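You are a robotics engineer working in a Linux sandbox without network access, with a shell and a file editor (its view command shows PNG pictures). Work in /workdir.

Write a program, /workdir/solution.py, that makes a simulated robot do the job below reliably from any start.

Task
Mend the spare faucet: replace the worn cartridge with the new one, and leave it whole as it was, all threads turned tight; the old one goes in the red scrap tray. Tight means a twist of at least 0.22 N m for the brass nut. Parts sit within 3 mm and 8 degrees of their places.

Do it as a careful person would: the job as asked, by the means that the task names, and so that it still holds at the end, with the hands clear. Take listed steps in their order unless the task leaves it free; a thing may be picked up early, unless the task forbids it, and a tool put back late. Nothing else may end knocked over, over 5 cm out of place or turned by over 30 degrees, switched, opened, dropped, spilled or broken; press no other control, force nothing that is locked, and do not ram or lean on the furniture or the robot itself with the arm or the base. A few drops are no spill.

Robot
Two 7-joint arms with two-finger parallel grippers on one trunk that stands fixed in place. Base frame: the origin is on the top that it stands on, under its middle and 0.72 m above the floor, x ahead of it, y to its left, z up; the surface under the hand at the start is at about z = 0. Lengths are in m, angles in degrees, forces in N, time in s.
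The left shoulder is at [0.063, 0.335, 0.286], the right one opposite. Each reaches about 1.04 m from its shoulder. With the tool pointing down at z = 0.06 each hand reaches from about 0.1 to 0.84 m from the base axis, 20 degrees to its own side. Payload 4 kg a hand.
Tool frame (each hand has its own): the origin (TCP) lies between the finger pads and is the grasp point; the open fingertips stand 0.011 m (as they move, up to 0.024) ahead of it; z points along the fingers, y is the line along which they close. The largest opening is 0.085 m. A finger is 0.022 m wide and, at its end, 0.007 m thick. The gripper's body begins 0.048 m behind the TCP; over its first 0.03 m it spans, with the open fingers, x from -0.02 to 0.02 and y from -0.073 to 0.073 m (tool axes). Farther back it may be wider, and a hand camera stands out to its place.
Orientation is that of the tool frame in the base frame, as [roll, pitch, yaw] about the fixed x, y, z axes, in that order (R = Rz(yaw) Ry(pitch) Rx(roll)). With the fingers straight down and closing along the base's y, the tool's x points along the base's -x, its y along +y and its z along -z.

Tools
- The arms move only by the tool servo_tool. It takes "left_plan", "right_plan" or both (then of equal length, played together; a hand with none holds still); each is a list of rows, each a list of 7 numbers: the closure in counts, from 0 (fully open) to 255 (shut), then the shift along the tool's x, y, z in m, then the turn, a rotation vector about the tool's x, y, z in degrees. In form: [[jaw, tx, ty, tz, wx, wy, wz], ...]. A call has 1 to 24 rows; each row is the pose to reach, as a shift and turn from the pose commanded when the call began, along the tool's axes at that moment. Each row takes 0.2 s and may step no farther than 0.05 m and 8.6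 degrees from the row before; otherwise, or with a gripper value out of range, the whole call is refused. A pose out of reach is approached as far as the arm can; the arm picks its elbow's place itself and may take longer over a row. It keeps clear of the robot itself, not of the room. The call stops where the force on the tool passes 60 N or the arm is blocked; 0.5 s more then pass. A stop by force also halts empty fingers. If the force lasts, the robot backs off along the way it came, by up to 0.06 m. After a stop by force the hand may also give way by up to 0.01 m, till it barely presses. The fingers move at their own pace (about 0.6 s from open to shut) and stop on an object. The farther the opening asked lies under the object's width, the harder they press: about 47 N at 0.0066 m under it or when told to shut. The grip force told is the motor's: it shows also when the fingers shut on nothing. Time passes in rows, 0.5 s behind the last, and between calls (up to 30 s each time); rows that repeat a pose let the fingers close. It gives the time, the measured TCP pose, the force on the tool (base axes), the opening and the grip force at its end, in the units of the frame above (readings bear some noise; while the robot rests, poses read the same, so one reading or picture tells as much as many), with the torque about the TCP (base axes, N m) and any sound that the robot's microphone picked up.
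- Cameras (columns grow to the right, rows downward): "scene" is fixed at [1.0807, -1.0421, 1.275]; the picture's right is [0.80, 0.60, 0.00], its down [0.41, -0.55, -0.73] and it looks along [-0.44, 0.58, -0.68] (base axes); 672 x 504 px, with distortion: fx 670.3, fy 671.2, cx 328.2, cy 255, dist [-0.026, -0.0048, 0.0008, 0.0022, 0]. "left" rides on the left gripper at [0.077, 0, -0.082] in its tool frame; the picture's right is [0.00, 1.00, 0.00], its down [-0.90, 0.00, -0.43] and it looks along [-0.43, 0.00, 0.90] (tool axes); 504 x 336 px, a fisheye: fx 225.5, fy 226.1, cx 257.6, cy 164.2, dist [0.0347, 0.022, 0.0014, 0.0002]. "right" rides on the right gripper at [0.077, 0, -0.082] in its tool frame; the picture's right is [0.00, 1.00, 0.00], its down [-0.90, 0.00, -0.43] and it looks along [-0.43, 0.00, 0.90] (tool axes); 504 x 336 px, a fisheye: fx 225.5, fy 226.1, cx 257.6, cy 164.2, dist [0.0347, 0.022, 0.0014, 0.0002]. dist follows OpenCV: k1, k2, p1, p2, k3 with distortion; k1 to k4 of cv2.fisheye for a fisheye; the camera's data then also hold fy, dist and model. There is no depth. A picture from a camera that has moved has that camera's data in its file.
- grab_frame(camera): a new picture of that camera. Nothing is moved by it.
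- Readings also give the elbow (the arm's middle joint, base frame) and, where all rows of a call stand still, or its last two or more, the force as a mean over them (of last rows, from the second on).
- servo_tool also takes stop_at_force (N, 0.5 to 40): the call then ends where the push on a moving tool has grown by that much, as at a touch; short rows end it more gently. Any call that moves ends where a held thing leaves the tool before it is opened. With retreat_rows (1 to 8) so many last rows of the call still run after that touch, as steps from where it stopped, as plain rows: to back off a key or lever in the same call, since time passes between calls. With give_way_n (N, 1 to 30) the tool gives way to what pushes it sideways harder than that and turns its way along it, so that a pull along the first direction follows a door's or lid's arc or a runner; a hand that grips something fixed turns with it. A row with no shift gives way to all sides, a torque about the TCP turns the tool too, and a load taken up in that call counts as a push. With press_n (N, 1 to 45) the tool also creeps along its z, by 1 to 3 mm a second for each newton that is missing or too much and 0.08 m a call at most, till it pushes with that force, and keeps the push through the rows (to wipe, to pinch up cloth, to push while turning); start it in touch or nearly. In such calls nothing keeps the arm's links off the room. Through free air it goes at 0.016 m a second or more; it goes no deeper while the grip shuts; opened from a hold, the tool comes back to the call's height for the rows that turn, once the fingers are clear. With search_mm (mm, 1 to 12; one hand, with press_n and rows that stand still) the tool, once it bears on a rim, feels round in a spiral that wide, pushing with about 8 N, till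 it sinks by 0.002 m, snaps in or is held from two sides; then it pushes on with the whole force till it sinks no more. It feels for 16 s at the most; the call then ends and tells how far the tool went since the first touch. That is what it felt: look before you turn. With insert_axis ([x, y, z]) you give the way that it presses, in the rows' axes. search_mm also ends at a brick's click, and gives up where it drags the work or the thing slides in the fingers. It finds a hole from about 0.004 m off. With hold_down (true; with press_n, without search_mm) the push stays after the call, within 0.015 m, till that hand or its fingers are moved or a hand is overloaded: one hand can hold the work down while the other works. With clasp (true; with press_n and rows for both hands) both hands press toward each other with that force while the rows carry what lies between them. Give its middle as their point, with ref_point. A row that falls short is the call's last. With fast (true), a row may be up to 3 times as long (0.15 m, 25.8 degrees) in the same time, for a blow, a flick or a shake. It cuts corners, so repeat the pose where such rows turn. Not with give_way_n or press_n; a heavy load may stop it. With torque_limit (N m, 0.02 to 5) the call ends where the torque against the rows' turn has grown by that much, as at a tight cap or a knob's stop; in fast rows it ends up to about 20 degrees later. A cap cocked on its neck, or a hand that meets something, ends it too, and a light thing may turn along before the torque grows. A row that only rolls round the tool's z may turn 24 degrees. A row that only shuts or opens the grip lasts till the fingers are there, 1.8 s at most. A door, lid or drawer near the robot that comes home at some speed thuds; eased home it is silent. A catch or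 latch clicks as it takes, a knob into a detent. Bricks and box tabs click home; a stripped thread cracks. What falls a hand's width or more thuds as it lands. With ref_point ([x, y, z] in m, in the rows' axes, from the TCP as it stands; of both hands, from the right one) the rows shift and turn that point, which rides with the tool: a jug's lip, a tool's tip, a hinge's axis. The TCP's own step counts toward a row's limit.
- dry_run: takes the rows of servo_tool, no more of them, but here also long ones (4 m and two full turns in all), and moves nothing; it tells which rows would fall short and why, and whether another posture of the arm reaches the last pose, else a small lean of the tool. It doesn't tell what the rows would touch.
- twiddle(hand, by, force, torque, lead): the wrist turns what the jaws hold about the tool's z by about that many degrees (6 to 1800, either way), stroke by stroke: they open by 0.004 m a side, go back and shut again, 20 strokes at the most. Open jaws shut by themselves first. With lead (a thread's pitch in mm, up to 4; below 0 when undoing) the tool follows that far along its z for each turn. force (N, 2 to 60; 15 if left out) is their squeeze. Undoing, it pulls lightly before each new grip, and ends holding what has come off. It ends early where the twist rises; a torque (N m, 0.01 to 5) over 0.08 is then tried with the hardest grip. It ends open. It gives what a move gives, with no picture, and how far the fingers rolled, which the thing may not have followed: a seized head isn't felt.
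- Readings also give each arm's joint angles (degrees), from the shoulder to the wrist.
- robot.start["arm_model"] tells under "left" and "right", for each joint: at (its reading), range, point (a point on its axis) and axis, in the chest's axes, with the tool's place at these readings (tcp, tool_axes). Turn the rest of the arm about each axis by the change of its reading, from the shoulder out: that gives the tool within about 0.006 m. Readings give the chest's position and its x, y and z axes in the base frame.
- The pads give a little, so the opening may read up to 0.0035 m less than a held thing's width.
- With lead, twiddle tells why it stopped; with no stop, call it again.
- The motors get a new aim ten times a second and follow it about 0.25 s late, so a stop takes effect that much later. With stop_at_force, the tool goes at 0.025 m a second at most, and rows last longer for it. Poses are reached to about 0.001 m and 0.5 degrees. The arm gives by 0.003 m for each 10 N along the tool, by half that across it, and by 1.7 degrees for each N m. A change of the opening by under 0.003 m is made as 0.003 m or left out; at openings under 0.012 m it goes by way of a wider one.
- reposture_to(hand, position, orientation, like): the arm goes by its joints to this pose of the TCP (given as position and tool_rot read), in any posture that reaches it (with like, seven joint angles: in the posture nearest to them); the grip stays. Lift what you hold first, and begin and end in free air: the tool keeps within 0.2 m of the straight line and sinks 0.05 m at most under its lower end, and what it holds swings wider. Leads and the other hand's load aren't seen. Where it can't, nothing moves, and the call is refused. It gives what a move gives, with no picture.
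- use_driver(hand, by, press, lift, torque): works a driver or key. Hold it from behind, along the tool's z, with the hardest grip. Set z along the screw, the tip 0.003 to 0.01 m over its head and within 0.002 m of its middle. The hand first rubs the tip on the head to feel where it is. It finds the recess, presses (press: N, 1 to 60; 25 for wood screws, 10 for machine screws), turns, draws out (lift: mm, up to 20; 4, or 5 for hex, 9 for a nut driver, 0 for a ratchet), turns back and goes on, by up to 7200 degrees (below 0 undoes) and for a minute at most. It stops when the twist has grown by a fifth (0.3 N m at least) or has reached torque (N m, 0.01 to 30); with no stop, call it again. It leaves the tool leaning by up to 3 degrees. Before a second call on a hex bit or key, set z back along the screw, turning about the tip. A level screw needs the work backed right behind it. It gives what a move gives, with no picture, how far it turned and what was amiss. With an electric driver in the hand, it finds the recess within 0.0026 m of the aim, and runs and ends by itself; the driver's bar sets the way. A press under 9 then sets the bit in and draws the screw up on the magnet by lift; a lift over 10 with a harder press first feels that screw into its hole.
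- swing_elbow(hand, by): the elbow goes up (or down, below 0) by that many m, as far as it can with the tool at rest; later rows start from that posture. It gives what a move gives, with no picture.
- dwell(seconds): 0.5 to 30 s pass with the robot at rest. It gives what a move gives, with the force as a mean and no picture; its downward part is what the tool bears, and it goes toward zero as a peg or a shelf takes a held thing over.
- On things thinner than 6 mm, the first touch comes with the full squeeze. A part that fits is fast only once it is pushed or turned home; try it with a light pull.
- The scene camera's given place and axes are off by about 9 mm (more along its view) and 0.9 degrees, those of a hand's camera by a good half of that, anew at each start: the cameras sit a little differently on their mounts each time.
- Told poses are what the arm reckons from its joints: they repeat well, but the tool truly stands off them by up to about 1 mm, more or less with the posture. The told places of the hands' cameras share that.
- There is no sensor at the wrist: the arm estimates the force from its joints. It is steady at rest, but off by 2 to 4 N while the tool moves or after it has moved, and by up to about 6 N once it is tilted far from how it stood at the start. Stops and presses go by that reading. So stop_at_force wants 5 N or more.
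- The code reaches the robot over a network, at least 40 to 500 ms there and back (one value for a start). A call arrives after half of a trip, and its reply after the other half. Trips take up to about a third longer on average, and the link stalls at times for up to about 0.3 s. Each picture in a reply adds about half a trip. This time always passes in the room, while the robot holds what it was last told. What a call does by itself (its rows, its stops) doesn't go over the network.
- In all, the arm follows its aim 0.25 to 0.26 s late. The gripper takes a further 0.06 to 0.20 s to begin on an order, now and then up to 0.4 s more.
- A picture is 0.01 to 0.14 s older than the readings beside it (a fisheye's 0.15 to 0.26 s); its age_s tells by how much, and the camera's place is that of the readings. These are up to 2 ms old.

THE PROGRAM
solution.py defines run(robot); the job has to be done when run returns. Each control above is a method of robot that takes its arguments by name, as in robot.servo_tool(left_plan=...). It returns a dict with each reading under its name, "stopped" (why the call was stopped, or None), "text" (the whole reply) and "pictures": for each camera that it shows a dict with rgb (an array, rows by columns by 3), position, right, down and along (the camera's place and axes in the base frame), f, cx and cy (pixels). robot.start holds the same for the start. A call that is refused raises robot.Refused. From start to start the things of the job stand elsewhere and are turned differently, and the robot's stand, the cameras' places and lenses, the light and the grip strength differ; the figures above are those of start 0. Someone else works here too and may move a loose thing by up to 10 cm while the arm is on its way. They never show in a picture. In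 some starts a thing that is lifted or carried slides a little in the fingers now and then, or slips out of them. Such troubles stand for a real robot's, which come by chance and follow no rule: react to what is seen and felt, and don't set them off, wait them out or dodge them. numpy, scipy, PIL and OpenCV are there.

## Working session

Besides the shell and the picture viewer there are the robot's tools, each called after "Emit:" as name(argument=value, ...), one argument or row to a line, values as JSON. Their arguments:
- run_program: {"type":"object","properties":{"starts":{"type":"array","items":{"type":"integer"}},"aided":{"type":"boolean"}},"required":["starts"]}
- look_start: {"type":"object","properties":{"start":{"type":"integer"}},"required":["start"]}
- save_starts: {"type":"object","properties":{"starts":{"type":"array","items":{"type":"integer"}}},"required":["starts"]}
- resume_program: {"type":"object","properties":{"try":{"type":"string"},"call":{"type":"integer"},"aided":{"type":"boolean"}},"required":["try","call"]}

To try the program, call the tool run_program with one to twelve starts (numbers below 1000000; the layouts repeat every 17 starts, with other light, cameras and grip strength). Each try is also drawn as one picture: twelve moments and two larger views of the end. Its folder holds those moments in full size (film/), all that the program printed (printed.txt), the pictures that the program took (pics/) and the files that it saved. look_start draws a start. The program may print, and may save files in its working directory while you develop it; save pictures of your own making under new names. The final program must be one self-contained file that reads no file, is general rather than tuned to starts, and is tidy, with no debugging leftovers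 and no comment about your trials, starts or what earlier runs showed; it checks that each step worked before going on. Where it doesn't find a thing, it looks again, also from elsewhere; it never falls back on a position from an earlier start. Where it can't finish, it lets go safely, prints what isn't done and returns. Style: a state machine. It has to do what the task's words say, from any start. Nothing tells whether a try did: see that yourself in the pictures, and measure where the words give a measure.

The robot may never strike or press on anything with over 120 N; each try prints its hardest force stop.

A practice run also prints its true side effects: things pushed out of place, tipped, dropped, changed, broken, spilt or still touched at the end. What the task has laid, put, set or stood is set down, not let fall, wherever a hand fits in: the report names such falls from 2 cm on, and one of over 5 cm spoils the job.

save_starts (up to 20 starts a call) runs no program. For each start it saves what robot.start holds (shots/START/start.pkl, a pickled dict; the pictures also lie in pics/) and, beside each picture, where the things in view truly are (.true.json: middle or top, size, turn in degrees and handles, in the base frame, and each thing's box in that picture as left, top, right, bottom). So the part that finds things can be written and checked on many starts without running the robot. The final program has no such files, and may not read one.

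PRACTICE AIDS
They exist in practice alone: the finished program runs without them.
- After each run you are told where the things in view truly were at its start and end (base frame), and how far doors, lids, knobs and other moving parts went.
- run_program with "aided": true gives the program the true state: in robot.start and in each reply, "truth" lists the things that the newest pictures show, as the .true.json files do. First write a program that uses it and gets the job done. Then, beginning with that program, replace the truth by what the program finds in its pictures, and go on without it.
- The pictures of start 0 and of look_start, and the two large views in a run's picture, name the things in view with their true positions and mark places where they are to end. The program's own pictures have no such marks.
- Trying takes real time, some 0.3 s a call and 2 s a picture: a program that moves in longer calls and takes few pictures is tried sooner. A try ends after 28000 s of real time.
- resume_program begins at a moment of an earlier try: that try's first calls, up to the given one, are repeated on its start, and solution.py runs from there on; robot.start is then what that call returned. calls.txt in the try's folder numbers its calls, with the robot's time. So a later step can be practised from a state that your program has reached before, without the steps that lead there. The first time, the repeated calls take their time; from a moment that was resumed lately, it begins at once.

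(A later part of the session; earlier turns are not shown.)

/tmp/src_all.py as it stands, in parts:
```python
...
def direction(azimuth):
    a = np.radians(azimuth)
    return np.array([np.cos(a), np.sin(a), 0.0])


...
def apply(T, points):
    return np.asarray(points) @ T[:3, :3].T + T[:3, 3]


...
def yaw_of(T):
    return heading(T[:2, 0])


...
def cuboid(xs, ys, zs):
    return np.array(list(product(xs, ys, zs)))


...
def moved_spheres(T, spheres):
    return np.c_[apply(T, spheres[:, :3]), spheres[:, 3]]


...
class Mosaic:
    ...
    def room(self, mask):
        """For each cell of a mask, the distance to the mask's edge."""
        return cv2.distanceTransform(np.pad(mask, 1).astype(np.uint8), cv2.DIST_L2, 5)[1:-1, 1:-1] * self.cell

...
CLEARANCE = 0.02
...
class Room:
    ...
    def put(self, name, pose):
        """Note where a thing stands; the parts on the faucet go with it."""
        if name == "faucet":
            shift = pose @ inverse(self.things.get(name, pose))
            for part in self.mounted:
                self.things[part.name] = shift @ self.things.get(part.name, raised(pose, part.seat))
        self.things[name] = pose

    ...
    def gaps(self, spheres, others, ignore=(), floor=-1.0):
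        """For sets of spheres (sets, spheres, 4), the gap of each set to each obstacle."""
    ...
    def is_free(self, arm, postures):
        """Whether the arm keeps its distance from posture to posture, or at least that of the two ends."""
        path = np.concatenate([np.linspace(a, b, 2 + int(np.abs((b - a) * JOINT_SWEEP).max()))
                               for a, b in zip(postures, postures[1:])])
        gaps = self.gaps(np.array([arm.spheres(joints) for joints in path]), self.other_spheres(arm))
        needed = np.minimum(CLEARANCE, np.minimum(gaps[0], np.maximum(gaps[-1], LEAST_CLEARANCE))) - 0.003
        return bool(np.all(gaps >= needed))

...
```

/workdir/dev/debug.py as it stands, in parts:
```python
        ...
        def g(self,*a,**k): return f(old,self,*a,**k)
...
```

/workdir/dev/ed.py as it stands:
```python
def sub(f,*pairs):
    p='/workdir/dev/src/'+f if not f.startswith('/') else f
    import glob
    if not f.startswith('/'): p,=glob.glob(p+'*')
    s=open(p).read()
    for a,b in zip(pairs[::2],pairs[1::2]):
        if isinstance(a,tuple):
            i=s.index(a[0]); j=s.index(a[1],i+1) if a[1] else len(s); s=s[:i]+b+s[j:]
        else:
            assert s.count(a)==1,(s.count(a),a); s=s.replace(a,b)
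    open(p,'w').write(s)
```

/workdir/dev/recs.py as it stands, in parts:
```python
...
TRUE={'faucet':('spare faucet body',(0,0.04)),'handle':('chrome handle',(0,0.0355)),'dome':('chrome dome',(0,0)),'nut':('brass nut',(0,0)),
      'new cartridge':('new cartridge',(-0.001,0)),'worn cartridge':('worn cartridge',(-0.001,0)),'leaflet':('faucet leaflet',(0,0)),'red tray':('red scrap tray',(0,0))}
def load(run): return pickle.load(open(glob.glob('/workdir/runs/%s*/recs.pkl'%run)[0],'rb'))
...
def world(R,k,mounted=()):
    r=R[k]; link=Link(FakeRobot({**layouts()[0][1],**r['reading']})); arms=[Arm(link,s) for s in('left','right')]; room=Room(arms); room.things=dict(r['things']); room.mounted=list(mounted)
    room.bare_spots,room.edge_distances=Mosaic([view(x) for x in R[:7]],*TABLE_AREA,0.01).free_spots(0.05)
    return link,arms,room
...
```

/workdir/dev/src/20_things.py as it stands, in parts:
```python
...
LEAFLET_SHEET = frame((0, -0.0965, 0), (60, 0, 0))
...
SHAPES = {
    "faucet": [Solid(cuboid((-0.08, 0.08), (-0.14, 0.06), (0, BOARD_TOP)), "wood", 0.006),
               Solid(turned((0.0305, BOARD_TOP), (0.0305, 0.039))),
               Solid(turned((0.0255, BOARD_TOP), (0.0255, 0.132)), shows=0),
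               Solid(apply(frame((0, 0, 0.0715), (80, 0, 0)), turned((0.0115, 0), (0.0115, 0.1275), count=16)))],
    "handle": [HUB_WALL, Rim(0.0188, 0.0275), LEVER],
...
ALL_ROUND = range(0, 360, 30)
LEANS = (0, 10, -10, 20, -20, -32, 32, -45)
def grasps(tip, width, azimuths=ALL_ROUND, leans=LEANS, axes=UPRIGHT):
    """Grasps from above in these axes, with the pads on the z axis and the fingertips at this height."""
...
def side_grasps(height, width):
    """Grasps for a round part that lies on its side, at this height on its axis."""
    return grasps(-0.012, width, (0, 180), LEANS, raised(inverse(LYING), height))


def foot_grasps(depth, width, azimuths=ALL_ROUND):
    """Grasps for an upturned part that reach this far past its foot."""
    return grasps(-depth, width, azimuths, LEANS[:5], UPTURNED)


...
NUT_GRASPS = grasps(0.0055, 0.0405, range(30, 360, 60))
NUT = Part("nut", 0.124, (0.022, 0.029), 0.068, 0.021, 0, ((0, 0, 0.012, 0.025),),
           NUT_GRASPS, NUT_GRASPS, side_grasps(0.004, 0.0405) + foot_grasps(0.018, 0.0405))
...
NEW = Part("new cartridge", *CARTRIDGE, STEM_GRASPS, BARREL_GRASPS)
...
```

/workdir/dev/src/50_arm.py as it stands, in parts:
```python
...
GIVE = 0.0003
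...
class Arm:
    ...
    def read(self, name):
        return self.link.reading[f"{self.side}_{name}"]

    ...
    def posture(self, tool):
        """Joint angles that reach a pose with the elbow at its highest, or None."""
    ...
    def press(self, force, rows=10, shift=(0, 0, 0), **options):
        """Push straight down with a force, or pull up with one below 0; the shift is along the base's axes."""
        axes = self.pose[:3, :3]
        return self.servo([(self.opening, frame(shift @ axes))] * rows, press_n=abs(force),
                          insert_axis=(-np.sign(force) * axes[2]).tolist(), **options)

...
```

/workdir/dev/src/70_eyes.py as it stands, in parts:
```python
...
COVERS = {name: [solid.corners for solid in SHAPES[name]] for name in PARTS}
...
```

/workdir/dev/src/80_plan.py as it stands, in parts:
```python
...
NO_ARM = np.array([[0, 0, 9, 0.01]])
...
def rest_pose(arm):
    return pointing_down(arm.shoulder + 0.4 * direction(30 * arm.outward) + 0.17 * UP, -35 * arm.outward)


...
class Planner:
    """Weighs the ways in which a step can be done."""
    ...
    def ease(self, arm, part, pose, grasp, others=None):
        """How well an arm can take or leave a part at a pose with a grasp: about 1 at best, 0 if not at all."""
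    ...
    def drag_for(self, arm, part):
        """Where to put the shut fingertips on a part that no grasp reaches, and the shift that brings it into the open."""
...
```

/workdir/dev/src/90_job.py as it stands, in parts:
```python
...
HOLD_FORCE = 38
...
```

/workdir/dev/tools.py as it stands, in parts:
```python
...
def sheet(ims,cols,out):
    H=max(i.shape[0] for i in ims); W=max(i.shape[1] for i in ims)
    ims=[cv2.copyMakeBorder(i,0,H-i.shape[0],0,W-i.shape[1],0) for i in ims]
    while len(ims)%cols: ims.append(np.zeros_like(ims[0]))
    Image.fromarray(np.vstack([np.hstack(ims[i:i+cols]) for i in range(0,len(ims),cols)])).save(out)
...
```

```bash
cd /workdir && for n in 172 180 181 182 183; do echo == $n; grep -E 'DROP|TROUBLE|locate|HAND_OVER|NUDGE|   top |False|thud' runs/045_start$n/log.txt | awk '/DROP|left the/{f=1} f' | sed 's/\.0\([],]\)/\1/g' | sed -E 's/ sc ([0-9.]+ [0-9.]+ [0-9.]+)[0-9. ]* rec/ sc \1 rec/' | grep -vE 'red tray|#[0-9]+ dwell' | cut -c1-140 | head -$([ $n = 172 ] && echo 8 || echo 34); done | grep -vE 'top .* was|tilt 0 sc 0.[5-8][0-9] 0.[5-8]'
```

```text
== 172
 718.6   DROP ('nut', 'deliver') [ 0.346 -0.182  0.188] f 0.6
 719.8      #322 servo r  [0.3449, -0.1829, 0.1875] az 97.3 F [0, -0, -0] Mz 0.15 w 0.0528 thud 
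 722.8   TROUBLE emulated slip
 789.4 NUDGE n 345 cpu 17
== 180
 668.2   DROP ('new cartridge', 'deliver') [ 0.646 -0.045  0.24 ] f 0.8
 669.4      #299 servo r  [0.6458, -0.0445, 0.24] az -10.5 F [-0, 2, 0] Mz 0.15 w 0.022 thud 
 672.4   TROUBLE emulated slip
 701.1   locate new cartridge 4 err[-1.0 -0.0 -0.2|-1.2] at [0.645, -0.045, 0.034] tilt 0 sc 0.20 0.56 0.08 rec 46 cpu 1
1135.1   DROP ('handle', 'deliver') [ 0.511 -0.068  0.17 ] f 1.0
1139.3   TROUBLE emulated slip
1177.0   locate handle 4 NONE sc 0.15 0.17 0.18 rec 80 cpu 1
1209.0   locate handle 4 err[2.3 -0.8 0.0|-0.2] at [0.602, 0.029, 0] tilt 0 sc 0.13 0.67 0.51 rec 84 cpu 54
1302.3 NUDGE n 546 cpu 81
== 181
 417.9   DROP ('nut', 'park') [ 0.569 -0.095  0.222] f 0.0
 422.5   TROUBLE emulated slip
 703.5   DROP ('new cartridge', 'deliver') [ 0.287 -0.058  0.191] f 0.3
 707.5   TROUBLE emulated slip
 736.2   locate new cartridge 4 NONE sc 0.07 0.08 0.05 rec 49 cpu 1
 767.6   locate new cartridge 4 err[-2.2 -0.1 7.9|129.3] at [0.231, -0.06, 0.008] tilt 0 sc 0.09 0.45 0.01 rec 53 cpu 21
== 182
 439.1   TROUBLE the right arm was stopped: stopped in row 5 (right hand): the held thing left the tool; the commanded pose is now the measu
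 489.9   locate nut 4 err[0.8 -1.4 0.0|-59.7] at [0.571, -0.282, 0] tilt 0 sc 0.45 0.76 0.61 rec 30 cpu 1
 777.4      #332 repos r  [0.5712, -0.283, 0.1669] az 53.4 F [2, -1, 1] Mz 0.07 w 0.0 thud STOP (right hand): the held thing left the tool; 
 777.4   TROUBLE the right arm was stopped: stopped (right hand): the held thing left the tool; the commanded pose is now the measured one
 812.0   locate nut 4 NONE sc 0.02 0.03 0.07 rec 57 cpu 1
 844.0   locate nut 4 err[1.5 0.1 22.9|-32.8] at [0.583, -0.326, 0.023] tilt 180 sc 0.03 0.80 0.79 rec 61 cpu 21
1218.8   TROUBLE the fingers met something on their way down
1251.4   locate handle 4 NONE sc 0.05 0.09 0.11 rec 91 cpu 1
1251.4   TROUBLE the handle is not where it was
1288.4   locate handle 4 NONE sc 0.06 0.09 0.10 rec 95 cpu 1
1320.6   locate handle 4 err[1.5 2.6 0.0|-0.8] at [0.539, -0.044, 0] tilt 0 sc 0.06 0.62 0.27 rec 99 cpu 43
1447.8   DROP ('handle', 'deliver') [ 0.657 -0.057  0.223] f 0.8
1449.0      #563 servo r  [0.6574, -0.0573, 0.223] az -55.7 F [-2, 2, 2] Mz 0.48 w 0.0536 thud 
1452.2   TROUBLE emulated slip
1506.3   TROUBLE the handle is not on the faucet
1548.6   locate handle 4 NONE sc 0.04 0.12 0.19 rec 115 cpu 1
1581.2   locate handle 4 NONE sc 0.00 0.22 0.29 rec 119 cpu 46
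1581.2   locate handle 0 NONE sc  rec 119 cpu 0
1642.3   locate handle 4 NONE sc 0.10 0.23 0.33 rec 123 cpu 32
1703.3   locate handle 4 NONE sc 0.01 0.40 0.24 rec 127 cpu 55
== 183
 434.6   DROP ('nut', 'park') [-0.009 -0.13   0.114] f 0.2
 435.9      #197 servo l  [-0.0102, -0.1305, 0.1142] az 143.1 F [0, 1, 1] Mz 0.12 w 0.0528 thud 
 439.2   TROUBLE emulated slip
 777.8   DROP ('nut', 'deliver') [-0.01  -0.136  0.096] f 0.0
 782.3   TROUBLE emulated slip
 821.7   locate nut 4 err[1.2 0.8 0.0|174.6] at [-0.038, -0.147, 0] tilt 0 sc 0.03 0.66 0.72 rec 57 cpu 1
1188.8   sits_well dome False err[-0.4 0.4 -8.6|-0] ag 0.28 0.26 0.30 0.30 lean 0 az 90 rec 82
```

```bash
cd /workdir && grep -E 'TROUBLE|locate|HAND_OVER|NUDGE|False' runs/045_start182/log.txt | awk '$1>1500' | cut -c1-170; grep -E 'TROUBLE|locate|HAND_OVER|NUDGE|False|press_n.: 8' runs/045_start180/log.txt | awk '$1>1200' | cut -c1-170; cat >> dev/recs.py <<'E'
def errp(r,name,pose):
    k,off=TRUE[name]; t=r['truth'][k]; return t['centre'],t.get('tilt'),t['yaw']
E
python3 - <<'E'
import sys; sys.path.insert(0,'/workdir/dev')
from recs import *
R=load('045_start182'); print([(i,r['tag'],np.round(r['reading'][r['camera']+'_position'],2).tolist()) for i,r in enumerate(R) if 111<=i<136 and i%4==3], R[-12]['truth']['chrome handle'])
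print(R[116]['truth']['chrome handle'])
R2=load('045_start172')
sheet([np.ascontiguousarray(x['picture']['rgb']) for x in (R[111],R[115],R[117],R[123],R[127],R2[-1])],3,'/tmp/a.png')
E
```

```text
1506.3   TROUBLE the handle is not on the faucet
1548.6   locate handle 4 NONE sc 0.04 0.12 0.19 0.12 0.07 rec 115 cpu 1
1581.2   locate handle 4 NONE sc 0.00 0.22 0.29 0.23 0.14 0.15 0.14 rec 119 cpu 46
1581.2   locate handle 0 NONE sc  rec 119 cpu 0
1642.3   locate handle 4 NONE sc 0.10 0.23 0.33 0.26 0.25 0.24 0.30 rec 123 cpu 32
1703.3   locate handle 4 NONE sc 0.01 0.40 0.24 0.24 0.15 0.30 0.22 rec 127 cpu 55
1764.3   locate handle 4 err[-2.7 1.3 0.0|2.0] at [0.442, -0.111, 0.0] tilt 0 sc 0.02 0.64 0.33 0.36 0.39 0.36 0.44 rec 131 cpu 48
1825.2   locate handle 4 err[0.3 0.8 0.0|0.2] at [0.443, -0.113, 0.0] tilt 0 sc 0.74 0.73 0.38 0.25 0.26 rec 135 cpu 2
1857.8   locate handle 4 err[0.5 0.8 0.0|0.1] at [0.443, -0.114, 0.0] tilt 0 sc 0.73 0.73 0.40 0.24 0.28 rec 139 cpu 2
1947.5   locate red tray 4 err[1.8 -0.9 0.0|-0.0] at [0.31, -0.073, 0.0] tilt 0 sc 0.69 0.69 rec 147 cpu 0
1978.6   locate worn cartridge 4 err[-0.4 -1.3 -3.0|-1.1] at [0.319, -0.07, 0.001] tilt 0 sc 0.60 0.60 0.16 rec 151 cpu 1
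1209.0   locate handle 4 err[2.3 -0.8 0.0|-0.2] at [0.602, 0.029, 0.0] tilt 0 sc 0.13 0.67 0.51 0.36 0.38 0.67 0.31 rec 84 cpu 54
1269.7   locate handle 4 err[0.9 0.7 0.0|-0.4] at [0.6, 0.027, 0.0] tilt 0 sc 0.78 0.78 0.42 0.30 0.24 rec 88 cpu 2
1302.3   locate handle 4 err[0.9 0.8 0.0|-0.5] at [0.6, 0.027, 0.0] tilt 0 sc 0.76 0.76 0.41 0.31 0.30 rec 92 cpu 2
1302.3 NUDGE n 546 cpu 81
1327.1      #553 servo r {'press_n': 8} [0.5214, 0.0296, 0.0511] az 0.1 F [0.0, 1.0, 8.0] Mz 0.24 w 0.0  
1353.2   locate handle 4 err[0.4 1.0 0.0|-0.5] at [0.52, 0.028, 0.0] tilt 0 sc 0.78 0.78 0.45 0.37 0.30 rec 97 cpu 2
1385.4   locate handle 4 err[0.4 0.9 0.0|-0.5] at [0.52, 0.028, 0.0] tilt 0 sc 0.78 0.78 0.44 0.37 0.34 rec 101 cpu 2
1471.5   locate red tray 4 err[0.3 0.1 0.0|-0.8] at [0.362, -0.125, 0.0] tilt 0 sc 0.52 0.52 rec 109 cpu 0
1502.5   locate worn cartridge 4 err[-0.1 -0.5 -3.0|-0.6] at [0.361, -0.122, 0.001] tilt 0 sc 0.58 0.57 0.19 rec 113 cpu 1
[(111, 'look_again', [0.67, -0.1, 0.19]), (115, 'look_again', [0.67, -0.1, 0.25]), (119, 'look_again', [0.64, 0.02, 0.25]), (123, 'look_again', [0.55, 0.12, 0.25]), (127, 'look_again', [0.42, -0.1, 0.25]), (131, 'look_again', [0.41, -0.13, 0.1]), (135, 'fetch', [0.42, -0.13, 0.1])] {'name': 'chrome handle', 'centre': [0.414, -0.135, 0.017], 'size': [0.042, 0.113, 0.035], 'yaw': -53.0, 'tilt': 0, 'foot_top_z': [0.0, 0.035]}
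{'name': 'chrome handle', 'centre': [0.414, -0.135, 0.017], 'size': [0.042, 0.113, 0.035], 'yaw': -53.0, 'tilt': 0, 'foot_top_z': [0.0, 0.035]}
```

View /tmp/a.png

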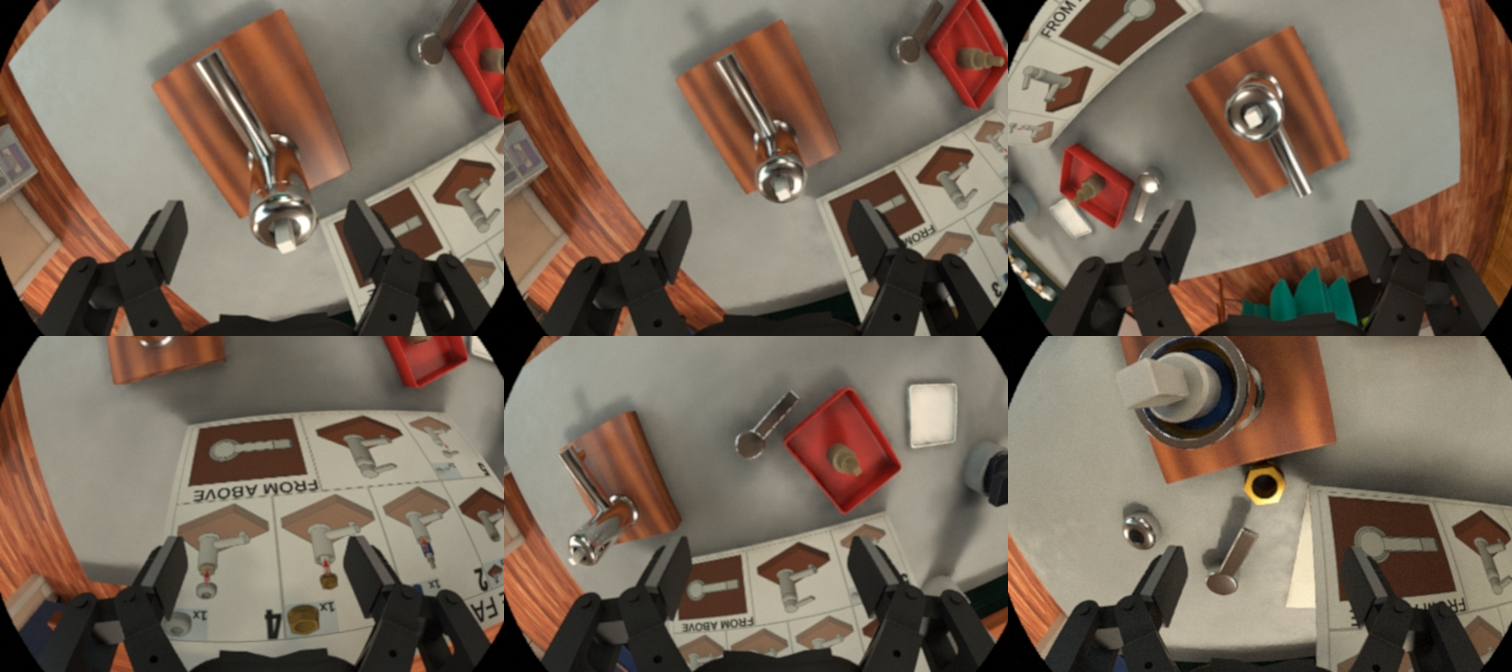

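```bash
cd /workdir && python3 - <<'E'
import sys; sys.path.insert(0,'dev')
from ed import sub
sub('20_','''NUT_GRASPS, NUT_GRASPS, side_grasps(0.004, 0.0405) + foot_grasps(0.018, 0.0405))''',
'''NUT_GRASPS, NUT_GRASPS, grasps(0.002, 0.04, range(0, 360, 15), LEANS[:5]) + side_grasps(0.004, 0.0405)
           + foot_grasps(0.018, 0.0405))''')
sub('50_',('''        sideways = np.zeros(3)
''',"    def ease_off"),'''        sideways = np.zeros(3)
        for attempt in range(8):
            is_too_weak = self.press(force, shift=sideways * GIVE, hold_down=True)["stopped"]
            sideways = np.array(self.read("wrist_force")) * (1, 1, 0)
            if is_too_weak:
                force *= 0.85
            elif attempt > 3 or np.linalg.norm(sideways) < 3:
                return

''')
sub('90_','HOLD_FORCE = 38','HOLD_FORCE = 31','self.holder.push < HOLD_FORCE / 2','self.holder.push < HOLD_FORCE / 3')
sub('60_','def is_free(self, arm, postures):','def is_free(self, arm, postures, clearance):',
'np.minimum(CLEARANCE, np.minimum(','np.minimum(clearance, np.minimum(',
'def route(self, arm, goal):','def route(self, arm, goal, clearance=CLEARANCE):',
'''            if all(T is not None for T in vias) and self.is_free(arm, [arm.joints] + [arm.posture(T) for T in stops]):
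''','''            if (all(T is not None for T in vias)
                    and self.is_free(arm, [arm.joints] + [arm.posture(T) for T in stops], clearance)):
''',
'stops = self.route(arm, goal)\n','stops = self.route(arm, goal) or self.route(arm, goal, TIGHT_CLEARANCE)\n',
'LEAST_CLEARANCE = 0.004\n','TIGHT_CLEARANCE = 0.011\nLEAST_CLEARANCE = 0.004\n')
sub('80_','''        return next((choice for _, choice in ranked[:20] if self.room.route(arm, goal_of(choice))), None)
''','''        return next((choice for clearance in (CLEARANCE, TIGHT_CLEARANCE) for _, choice in ranked[:20]
                     if self.room.route(arm, goal_of(choice), clearance)), None)
''')
sub('70_','''COVERS["faucet"] = [solid.corners for solid in SHAPES["faucet"][1:]]
''','''COVERS["faucet"] = [solid.corners for solid in SHAPES["faucet"][1:]]
COVERS["leaflet"] = [apply(LEAFLET_SHEET, cuboid((x, x + 0.08), (y, y + 0.07), (0,)))
                     for x, y in product(np.arange(5) * 0.08 - 0.2, np.arange(4) * 0.07 + 0.015)]
''')
E
cat > /tmp/t.py <<'E'
import sys,time; sys.path.insert(0,'/workdir/dev')
from recs import *
R=load('045_start172'); link,arms,room=world(R,len(R)-1,[NEW]); p=Planner(room)
l,r=arms; put(l,rest_pose(l))
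pose=room.things['nut']; print({k:np.round(v[:3,3],3).tolist()+[round(yaw_of(v))] for k,v in room.things.items()})
print([(round(p.ease(r,NUT,pose,g),2),g.lean,round(yaw_of(pose@g.pose))) for g in NUT.grasps+NUT.rescues if p.ease(r,NUT,pose,g)>0])
t=time.time(); print(p.drag_for(r,NUT),time.time()-t)
middle=room.middle('nut'); body=moved_spheres(pose,np.array(NUT.spheres))
for way in ALL_ROUND:
    sh=np.linspace(0,0.08,9)[:,None]*direction(way); g=room.gaps(body+np.c_[sh,np.zeros(9)][:,None],NO_ARM,('nut',),0)
    print(way,np.round(g.min(1)*1000).astype(int),[round(np.linalg.norm(room.bare_spots-middle-sh[k],axis=1).min(),3) for k in (3,5,8)])
E
python3 /tmp/t.py
```

```text
{'faucet': [0.249, -0.153, 0.0, -86], 'red tray': [0.14, 0.06, 0.0, 90], 'leaflet': [0.49, 0.08, 0.0, -102], 'white tray': [0.18, 0.22, 0.0, 0], 'handle': [0.45, -0.21, 0.0, -112], 'dome': [0.37, -0.3, 0.0, -124], 'worn cartridge': [0.141, 0.06, 0.001, 150], 'new cartridge': [0.249, -0.153, 0.088, -86], 'nut': [0.336, -0.139, 0.0, -1]}
[]
None 0.01904463768005371
0 [ 3  4  2  0 -1  2  7  2 -5] [np.float64(0.012), np.float64(0.013), np.float64(0.012)]
30 [  3  -1  -8 -14 -21 -18 -12  -5   0] [np.float64(0.027), np.float64(0.036), np.float64(0.04)]
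60 [  3  -3 -13 -23 -27 -29 -32 -31 -29] [np.float64(0.042), np.float64(0.055), np.float64(0.081)]
90 [  3  -1  -8 -10  -9  -7  -5  -3  -1] [np.float64(0.053), np.float64(0.07), np.float64(0.051)]
120 [  3  -1  -6 -10 -14 -19 -23 -28 -25] [np.float64(0.061), np.float64(0.08), np.float64(0.064)]
150 [  3  -5 -13 -22 -30 -37 -37 -37 -37] [np.float64(0.065), np.float64(0.085), np.float64(0.103)]
180 [  3  -7 -17 -27 -37 -37 -37 -37 -37] [np.float64(0.065), np.float64(0.084), np.float64(0.114)]
210 [  3  -6 -15 -23 -32 -37 -37 -37 -37] [np.float64(0.06), np.float64(0.077), np.float64(0.103)]
240 [  3  -2  -8 -13 -19 -24 -30 -35 -37] [np.float64(0.049), np.float64(0.059), np.float64(0.067)]
270 [ 3  3  2  2  1  0  0 -1 -2] [np.float64(0.034), np.float64(0.034), np.float64(0.026)]
300 [  3   8   0  -7 -13 -16 -15 -12  -7] [np.float64(0.019), np.float64(0.009), np.float64(0.004)]
330 [  3   8  -1  -9 -13 -14 -15 -15 -16] [np.float64(0.008), np.float64(0.004), np.float64(0.004)]
```

```bash
cd /workdir && ls dev dev/src && wc -l dev/src/*.py && cat dev/build.sh
```

```text
dev:
base.py
build.sh
debug.py
ed.py
exp_collect.py
exp_drop.py
exp_j7.py
exp_job.py
exp_repo.py
exp_side.py
exp_watch.py
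fitdev.py
hunt.py
kin.py
lay.py
layouts.pkl
lg.sh
mont.py
recs.py
resume.txt
src
src_v1
src_v2
tools.py
vw.py

dev/src:
00_head.py
10_geometry.py
15_solids.py
18_hand.py
20_things.py
30_view.py
35_search.py
40_fit.py
50_arm.py
60_room.py
70_eyes.py
80_plan.py
90_job.py
    21 dev/src/00_head.py
    70 dev/src/10_geometry.py
    59 dev/src/15_solids.py
    55 dev/src/18_hand.py
   191 dev/src/20_things.py
   106 dev/src/30_view.py
    99 dev/src/35_search.py
   147 dev/src/40_fit.py
   255 dev/src/50_arm.py
   126 dev/src/60_room.py
   228 dev/src/70_eyes.py
   267 dev/src/80_plan.py
   586 dev/src/90_job.py
  2210 total
#!/bin/bash
# usage: dev/build.sh [extra files]   -> solution.py
cd /workdir; cat dev/src/*.py "$@" > solution.py; python3 -m py_compile solution.py
```

```bash
cd /workdir && cat dev/src/00_head.py dev/src/10_geometry.py dev/src/15_solids.py dev/src/18_hand.py dev/src/20_things.py
```

```text
"""Replace the cartridge of the spare faucet.

One arm works from above while the other holds the faucet's board down.
The program is a state machine; see Job.
"""
from dataclasses import dataclass, replace
from functools import cache
from itertools import islice, product

import cv2
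import numpy as np
from scipy.spatial import ConvexHull
from scipy.spatial.transform import Rotation


class Trouble(Exception):
    """A step did not work out."""


class Refusal(Trouble):
    """The robot turned a call down and did not move."""


# ---------------------------------------------------------------- geometry

UP = np.array([0.0, 0.0, 1.0])


def wrap(angle, period=360.0):
    return (angle + period / 2) % period - period / 2


def heading(vector):
    return float(np.degrees(np.arctan2(vector[1], vector[0])))


def direction(azimuth):
    a = np.radians(azimuth)
    return np.array([np.cos(a), np.sin(a), 0.0])


def flat_distance(a, b):
    return float(np.hypot(a[0] - b[0], a[1] - b[1]))


def frame(shift=(0, 0, 0), turn=(0, 0, 0)):
    """The 4 x 4 transform of a shift and a rotation vector in degrees."""
    T = np.eye(4)
    T[:3, :3] = cv2.Rodrigues(np.radians(np.asarray(turn, float)))[0]
    T[:3, 3] = shift
    return T


def standing(x, y, z=0.0, yaw=0.0):
    return frame((x, y, z), (0, 0, yaw))


def inverse(T):
    result = np.eye(4)
    result[:3, :3] = T[:3, :3].T
    result[:3, 3] = -T[:3, :3].T @ T[:3, 3]
    return result


def apply(T, points):
    return np.asarray(points) @ T[:3, :3].T + T[:3, 3]


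def place_of(T):
    return T[:3, 3].copy()


def yaw_of(T):
    return heading(T[:2, 0])


def tilt_of(T):
    return float(np.degrees(np.arccos(np.clip(T[2, 2], -1, 1))))


def turn_of(T):
    return Rotation.from_matrix(T[:3, :3]).as_rotvec(degrees=True)


def raised(T, height):
    return frame((0, 0, height)) @ T


def pointing_down(place, azimuth, lean=(0, 0, 0)):
    """A tool pose with the fingers down and the camera on the side of the azimuth."""
    return frame(place, lean) @ frame(turn=(0, 0, azimuth)) @ np.diag([1.0, -1.0, -1.0, 1.0])


# ---------------------------------------------------------------- solids and their edges

def circle(radius, z, count=32, start=0.0):
    return np.array([radius * direction(a) + z * UP for a in start + np.arange(count) * 360 / count])


def turned(*profile, count=32):
    """The corners of a round piece with these (radius, height) along its side."""
    return np.concatenate([circle(radius, z, count) for radius, z in profile])


def cuboid(xs, ys, zs):
    return np.array(list(product(xs, ys, zs)))


class Solid:
    """A convex piece of a thing, with the colour that sets it off, if any, and how well its edges show (0 to 1)."""

    def __init__(self, corners, colour=None, spacing=0.003, shows=1.0):
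        self.corners, self.colour, self.shows = corners, colour, shows
        hull = ConvexHull(corners)
        self.planes = np.unique(hull.equations.round(6), axis=0)
        marks = []
        for face, k in product(range(len(hull.simplices)), range(3)):
            normals = hull.equations[[face, hull.neighbors[face, k]], :3]
            if hull.neighbors[face, k] > face and normals[0] @ normals[1] < 0.9999:
                a, b = corners[np.delete(hull.simplices[face], k)]
                count = int(np.ceil(np.linalg.norm(b - a) / spacing))
                marks += [(a + (b - a) * (i + 0.5) / count, (b - a) / count, *normals) for i in range(count)]
        self.marks = np.array(marks)

    def edges(self, eye):
        """Points on the edges that face an eye, with their steps along the edge, the way out, and which are outline."""
        points, steps, first, second = self.marks.transpose(1, 0, 2)
        front = [np.sum((eye - points) * normals, axis=1) > 0 for normals in (first, second)]
        outline = front[0] != front[1]
        crease = front[0] & front[1] & (np.sum(first * second, axis=1) < 0.6)
        shown = outline | crease
        return points[shown], steps[shown], (first + second)[shown], outline[shown]

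    def hides(self, points, eye):
        near = points @ self.planes[:, :3].T + self.planes[:, 3] + 0.0002
        far = self.planes[:, :3] @ eye + self.planes[:, 3]
        crossing = near / (near - far + 1e-12)
        enters = np.where((near > 0) & (far < 0), crossing, 0).max(axis=1)
        leaves = np.where((near < 0) & (far > 0), crossing, 1).min(axis=1)
        return (enters < leaves) & ~np.any((near > 0) & (far > 0), axis=1)


class Rim(Solid):
    """The edge of a level face or of a hole."""

    def __init__(self, radius, z, count=32, start=0.0):
        super().__init__(np.r_[circle(radius, z, count, start), circle(radius, z + 0.0001, count, start)])

    def hides(self, points, eye):
        return np.zeros(len(points), bool)


# ---------------------------------------------------------------- the hand's shape

WIDEST = 0.085
HALF_PAD = 0.011


def beads(start, end, radius, count):
    """Spheres (x, y, z, radius) along a line."""
    return np.c_[np.linspace(start, end, count), np.full(count, radius)]


def moved_spheres(T, spheres):
    return np.c_[apply(T, spheres[:, :3]), spheres[:, 3]]


def sphere_gap(spheres, others):
    """The smallest gap between two sets of spheres; the first may be a stack of sets."""
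    apart = np.linalg.norm(spheres[..., None, :3] - others[:, :3], axis=-1) - spheres[..., 3:] - others[:, 3]
    return apart.min(axis=(-2, -1))


def fingertip_reach(opening):
    return 0.0225 - 0.0115 * (opening / WIDEST) ** 3


def hand_spheres(opening):
    """Spheres that cover the hand and its camera, in the tool frame."""
    half, tip = opening / 2, fingertip_reach(opening)
    spheres = [(0, 0, -0.07, 0.03), (0, 0, -0.11, 0.042), (-0.045, 0, -0.092, 0.026),
               (0.084, 0, -0.09, 0.02), (0.055, 0, -0.107, 0.014)]
    spheres += [(0, 0, z, 0.046) for z in (-0.15, -0.19, -0.23, -0.27)]
    for side in (1, -1):
        spheres += [(0, side * (half + 0.002), tip - 0.011, 0.012), (0, side * (half + 0.004), tip - 0.03, 0.014),
                    (0, side * (half + 0.012), tip - 0.048, 0.019), (0, side * (0.036 + half / 2), -0.068, 0.021),
                    (0.062, side * 0.026, -0.152, 0.024)]
    return np.array(spheres)


def finger_corners(opening):
    """The fingers as their own camera sees them: convex bodies in the tool frame."""
    half, tip = opening / 2, fingertip_reach(opening)
    pad = cuboid((-0.012, 0.012), (half - 0.0008, half + 0.009), (tip - 0.04, tip + 0.001))
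    knuckle = np.r_[cuboid((-0.014, 0.014), (half + 0.003, half + 0.019), (tip - 0.018, tip - 0.04)),
                    cuboid((-0.02, 0.02), (half + 0.002, half + 0.02), (tip - 0.048,))]
    link = np.r_[cuboid((-0.02, 0.02), (half + 0.002, half + 0.03), (tip - 0.046,)),
                 cuboid((-0.02, 0.02), (0.006, 0.085), (-0.058,))]
    palm = cuboid((-0.03, 0.024), (-0.05, 0.05), (-0.05, -0.058))
    return [palm] + [body * (1, side, 1) for body in (pad, knuckle, link) for side in (1, -1)]


def sphere_corners(spheres):
    ball = turned((0, -1.05), (0.75, -0.75), (1.08, 0), (0.75, 0.75), (0, 1.05), count=8)
    return [centre + radius * ball for centre, radius in zip(spheres[:, :3], spheres[:, 3])]


# ---------------------------------------------------------------- the things
# Each has its origin under its middle (faucet and handle: under the column's axis).
# Spout, lever and the leaflet's face point along -y; the cartridge's key points along +x.

BOARD_TOP = 0.034
TRAY_FLOOR = 0.004
LEAFLET_SHEET = frame((0, -0.0965, 0), (60, 0, 0))


def block(centre, size, placed=np.eye(4)):
    """An obstacle: a box as (pose, half sizes, rounding)."""
    return placed @ frame(centre), np.array(size) / 2, 0.0


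def rod(start, end, radius):
    """An obstacle: a rod with round ends, in the same form as a block."""
    axis = np.subtract(end, start, dtype=float)
    T = frame(np.add(start, end) / 2)
    T[:3, :3] = Rotation.align_vectors([axis], [UP])[0].as_matrix()
    return T, np.array([0, 0, np.linalg.norm(axis) / 2]), radius


def walls(length, width, height):
    return [block((side * length / 2, 0, height / 2), (0.004, width, height)) for side in (1, -1)] + \
           [block((0, side * width / 2, height / 2), (length, 0.004, height)) for side in (1, -1)]


BULK = {
    "faucet": [block((0, -0.04, BOARD_TOP / 2), (0.16, 0.2, BOARD_TOP)), rod((0, 0, 0.03), (0, 0, 0.11), 0.027),
               rod((0, 0, 0.072), (0, -0.117, 0.092), 0.014)],
    "handle": [block((0, 0, 0.015), (0.04, 0.04, 0.03)), block((0, -0.05, 0.028), (0.02, 0.085, 0.014))],
    "dome": [block((0, 0, 0.011), (0.046, 0.046, 0.022))],
    "nut": [block((0, 0, 0.011), (0.038, 0.038, 0.022))],
    "new cartridge": [rod((0, 0, 0.018), (0, 0, 0.064), 0.018)],
    "worn cartridge": [rod((0, 0, 0.018), (0, 0, 0.064), 0.018)],
    "white tray": walls(0.098, 0.098, 0.012),
    "red tray": walls(0.148, 0.118, 0.035),
    "leaflet": [block((0, 0.153, -0.004), (0.43, 0.31, 0.016), LEAFLET_SHEET), block((0, 0.04, 0.06), (0.42, 0.12, 0.12)),
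                rod((-0.2, 0.057, 0.262), (0.2, 0.057, 0.262), 0.024)],
}

# Surfaces above the table that a part can lie on: middle, half sizes, height.
SHELVES = {"faucet": ((0, -0.04), (0.08, 0.1), BOARD_TOP), "red tray": ((0, 0), (0.075, 0.06), TRAY_FLOOR),
           "white tray": ((0, 0), (0.05, 0.05), TRAY_FLOOR)}


def lies_within(pose, shelf, places):
    return np.all(np.abs(apply(inverse(pose), places)[..., :2] - shelf[0]) < shelf[1], axis=-1)


def cartridge(colour, shows):
    """Barrel, neck, stem and key."""
    return [Solid(turned((0.017, 0.003), (0.017, 0.0378)), colour),
            Solid(turned((0.0122, 0.0378), (0.0122, 0.0585)), shows=shows),
            Solid(cuboid((-0.0048, 0.0048), (-0.0048, 0.0048), (0.0585, 0.0828)), shows=shows),
            Solid(cuboid((0.016, 0.019), (-0.003, 0.003), (0.0035, 0.0335)), shows=shows)]


# Upright chrome mirrors the table, so such walls hide what is behind them but show no edges.
HUB_WALL = Solid(turned((0.021, 0), (0.021, 0.023)), shows=0)
LEVER = Solid(np.r_[cuboid((-0.009, 0.009), (-0.018,), (0.0215, 0.0265)), cuboid((-0.009, 0.009), (-0.09,), (0.029, 0.034))])
SHAPES = {
    "faucet": [Solid(cuboid((-0.08, 0.08), (-0.14, 0.06), (0, BOARD_TOP)), "wood", 0.006),
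               Solid(turned((0.0305, BOARD_TOP), (0.0305, 0.039))),
               Solid(turned((0.0255, BOARD_TOP), (0.0255, 0.132)), shows=0),
               Solid(apply(frame((0, 0, 0.0715), (80, 0, 0)), turned((0.0115, 0), (0.0115, 0.1275), count=16)))],
    "handle": [HUB_WALL, Rim(0.0188, 0.0275), LEVER],
    "dome": [Solid(turned((0.025, 0), (0.025, 0.013)), shows=0),
             Solid(turned((0.0232, 0.019), (0.015, 0.0235))), Rim(0.0115, 0.0235)],
    "nut": [Solid(turned((0.02, 0), (0.02, 0.01)), "brass"),
            Solid(np.r_[circle(0.0207, 0.01, 6, 30), circle(0.0207, 0.0228, 6, 30)], "brass"),
            Rim(0.0207, 0.0228, 6, 30), Rim(0.013, 0.0228), Rim(0.02, 0), Rim(0.013, 0)],
    "new cartridge": cartridge("blue", 0.3),
    "worn cartridge": cartridge(None, 1.0),
    "red tray": [Solid(cuboid((-0.075, 0.075), (-0.06, 0.06), (0, 0.035)), "red", 0.006)],
}


def corners_of(shape):
    return np.concatenate([solid.corners for solid in shape])


class Attitude:
    """A way in which a part can come to rest: how it looks then, and its poses on a level spot at the origin."""

    def __init__(self, shape, turn, yaws):
        self.shape = shape
        corners = apply(turn, corners_of(shape))
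        middle = (corners.min(axis=0) + corners.max(axis=0)) / 2
        self.poses = [standing(0, 0, 0, yaw) @ frame((*-middle[:2], -corners[:, 2].min())) @ turn for yaw in yaws]


UPRIGHT, UPTURNED, LYING = frame(), frame(turn=(180, 0, 0)), frame(turn=(0, -90, 0))
ANY_YAW, SIXTH_TURN = range(0, 360, 10), range(0, 60, 15)
LYING_HANDLE = [Solid(turned((0.021, 0), (0.021, 0.024), (0.018, 0.028))), LEVER]
ROUND_STEM = turned((0.0056, 0.0585), (0.0056, 0.0828), count=12)
ATTITUDES = {
    "handle": [Attitude(SHAPES["handle"], UPRIGHT, ANY_YAW),
               Attitude([HUB_WALL, Rim(0.021, 0), Rim(0.0075, 0, 4, 45), LEVER], frame(turn=(184, 0, 0)), ANY_YAW)]
              + [Attitude(LYING_HANDLE, LYING @ standing(0, 0, 0, roll), ANY_YAW) for roll in (-7.5, 187.5)],
    "dome": [Attitude(SHAPES["dome"], UPRIGHT, (0,)), Attitude([Rim(0.025, 0), Rim(0.0115, 0.022)], UPTURNED, (0,)),
             Attitude([Solid(turned((0.025, 0), (0.025, 0.013), (0.015, 0.023)))], LYING, ANY_YAW)],
    "nut": [Attitude(SHAPES["nut"], turn, yaws)
            for turn, yaws in ((UPRIGHT, SIXTH_TURN), (UPTURNED, SIXTH_TURN), (frame(turn=(0, -97, 0)), ANY_YAW))],
}
ATTITUDES.update({name: [Attitude(SHAPES[name], UPRIGHT, range(0, 360, 30)),
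                         Attitude(SHAPES[name][:2] + [Solid(ROUND_STEM, shows=SHAPES[name][2].shows)], LYING, ANY_YAW)]
                  for name in ("worn cartridge", "new cartridge")})


def shape_of(name, pose):
    if name not in ATTITUDES:
        return SHAPES[name]
    return max(ATTITUDES[name], key=lambda attitude: attitude.poses[0][2, :3] @ pose[2, :3]).shape


@dataclass(frozen=True, eq=False)
class Grasp:
    pose: np.ndarray    # of the tool, in the part's frame
    width: float        # between the jaws
    lean: float         # of the hand, toward the camera's side

    @property
    def is_from_top(self):
        return self.pose[2, 2] < -0.65


ALL_ROUND = range(0, 360, 30)
LEANS = (0, 10, -10, 20, -20, -32, 32, -45)


def grasps(tip, width, azimuths=ALL_ROUND, leans=LEANS, axes=UPRIGHT):
    """Grasps from above in these axes, with the pads on the z axis and the fingertips at this height."""
    result = []
    for lean, azimuth in product(leans, azimuths):
        middle = tip + HALF_PAD * np.abs(direction(lean)).sum()
        pad = pointing_down((0, 0, middle), azimuth, lean * direction(azimuth + 90))
        result.append(Grasp(axes @ pad @ frame((0, 0, HALF_PAD - fingertip_reach(width))), width, lean))
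    return result


def side_grasps(height, width):
    """Grasps for a round part that lies on its side, at this height on its axis."""
    return grasps(-0.012, width, (0, 180), LEANS, raised(inverse(LYING), height))


def foot_grasps(depth, width, azimuths=ALL_ROUND):
    """Grasps for an upturned part that reach this far past its foot."""
    return grasps(-depth, width, azimuths, LEANS[:5], UPTURNED)


@dataclass(frozen=True, eq=False)
class Part:
    """A part of the faucet."""
    name: str
    seat: float         # height of its foot when it is home
    top: tuple          # where its top is felt: height above its foot, and the jaws' opening
    lift: float         # from its seat to where it is clear of the faucet
    mouth: float        # from its seat to where it gets stuck if it is off the mark
    pull: float         # the force that it may take to pull it off
    spheres: tuple      # cover it while it is carried
    grasps: list        # to take it off or move it
    guides: list        # to put it in
    rescues: list       # to pick it up when it has fallen over


HUB_GRASPS = (grasps(0.002, 0.042, (75, 90, 105, -75, -90, -105)) + grasps(0.002, 0.042, (60, 120), (0, 20, 32))
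              + grasps(0.002, 0.042, (-60, -120), (0, -20, -32, -45)))
LEVER_GRASPS = [grasp for y, side in product((-0.05, -0.07), (90, -90)) for grasp in grasps(
    -0.008, 0.005, (90, 270), LEANS[:5], frame((0, y, 0.022 - 0.105 * y), (-6, 0, 0)) @ frame(turn=(0, side, 0)))]
HANDLE = Part("handle", 0.156, (0.028, 0.0), 0.042, 0.014, 30,
              ((0, 0, 0.01, 0.026), (0, -0.035, 0.022, 0.016), (0, -0.06, 0.024, 0.016), (0, -0.083, 0.026, 0.016)),
              HUB_GRASPS, HUB_GRASPS, LEVER_GRASPS + foot_grasps(0.016, 0.042, (-25, 0, 25, 155, 180, 205)))
DOME_GRASPS = grasps(0.002, 0.05)
DOME = Part("dome", 0.132, (0.022, 0.026), 0.06, 0.014, 22, ((0, 0, 0.012, 0.028),),
            DOME_GRASPS, DOME_GRASPS, side_grasps(0.004, 0.05) + foot_grasps(0.018, 0.05))
NUT_GRASPS = grasps(0.0055, 0.0405, range(30, 360, 60))
NUT = Part("nut", 0.124, (0.022, 0.029), 0.068, 0.021, 0, ((0, 0, 0.012, 0.025),),
           NUT_GRASPS, NUT_GRASPS, grasps(0.002, 0.04, range(0, 360, 15), LEANS[:5]) + side_grasps(0.004, 0.0405)
           + foot_grasps(0.018, 0.0405))
NUT_FLATS, = grasps(0.0125, 0.0356, (0,), (0,))
NECK_GRASPS = grasps(0.046, 0.024)
STEM_GRASPS = grasps(0.0625, 0.01, range(0, 360, 90), LEANS[:7])
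BARREL_GRASPS = side_grasps(0.016, 0.035)
CARTRIDGE = (0.088, (0.082, 0.0), 0.064, 0.029, 22,
             ((0, 0, 0.01, 0.022), (0, 0, 0.035, 0.02), (0, 0, 0.07, 0.012)), NECK_GRASPS)
WORN = Part("worn cartridge", *CARTRIDGE, NECK_GRASPS + BARREL_GRASPS, BARREL_GRASPS)
NEW = Part("new cartridge", *CARTRIDGE, STEM_GRASPS, BARREL_GRASPS)
PARTS = {part.name: part for part in (HANDLE, DOME, NUT, WORN, NEW)}
```

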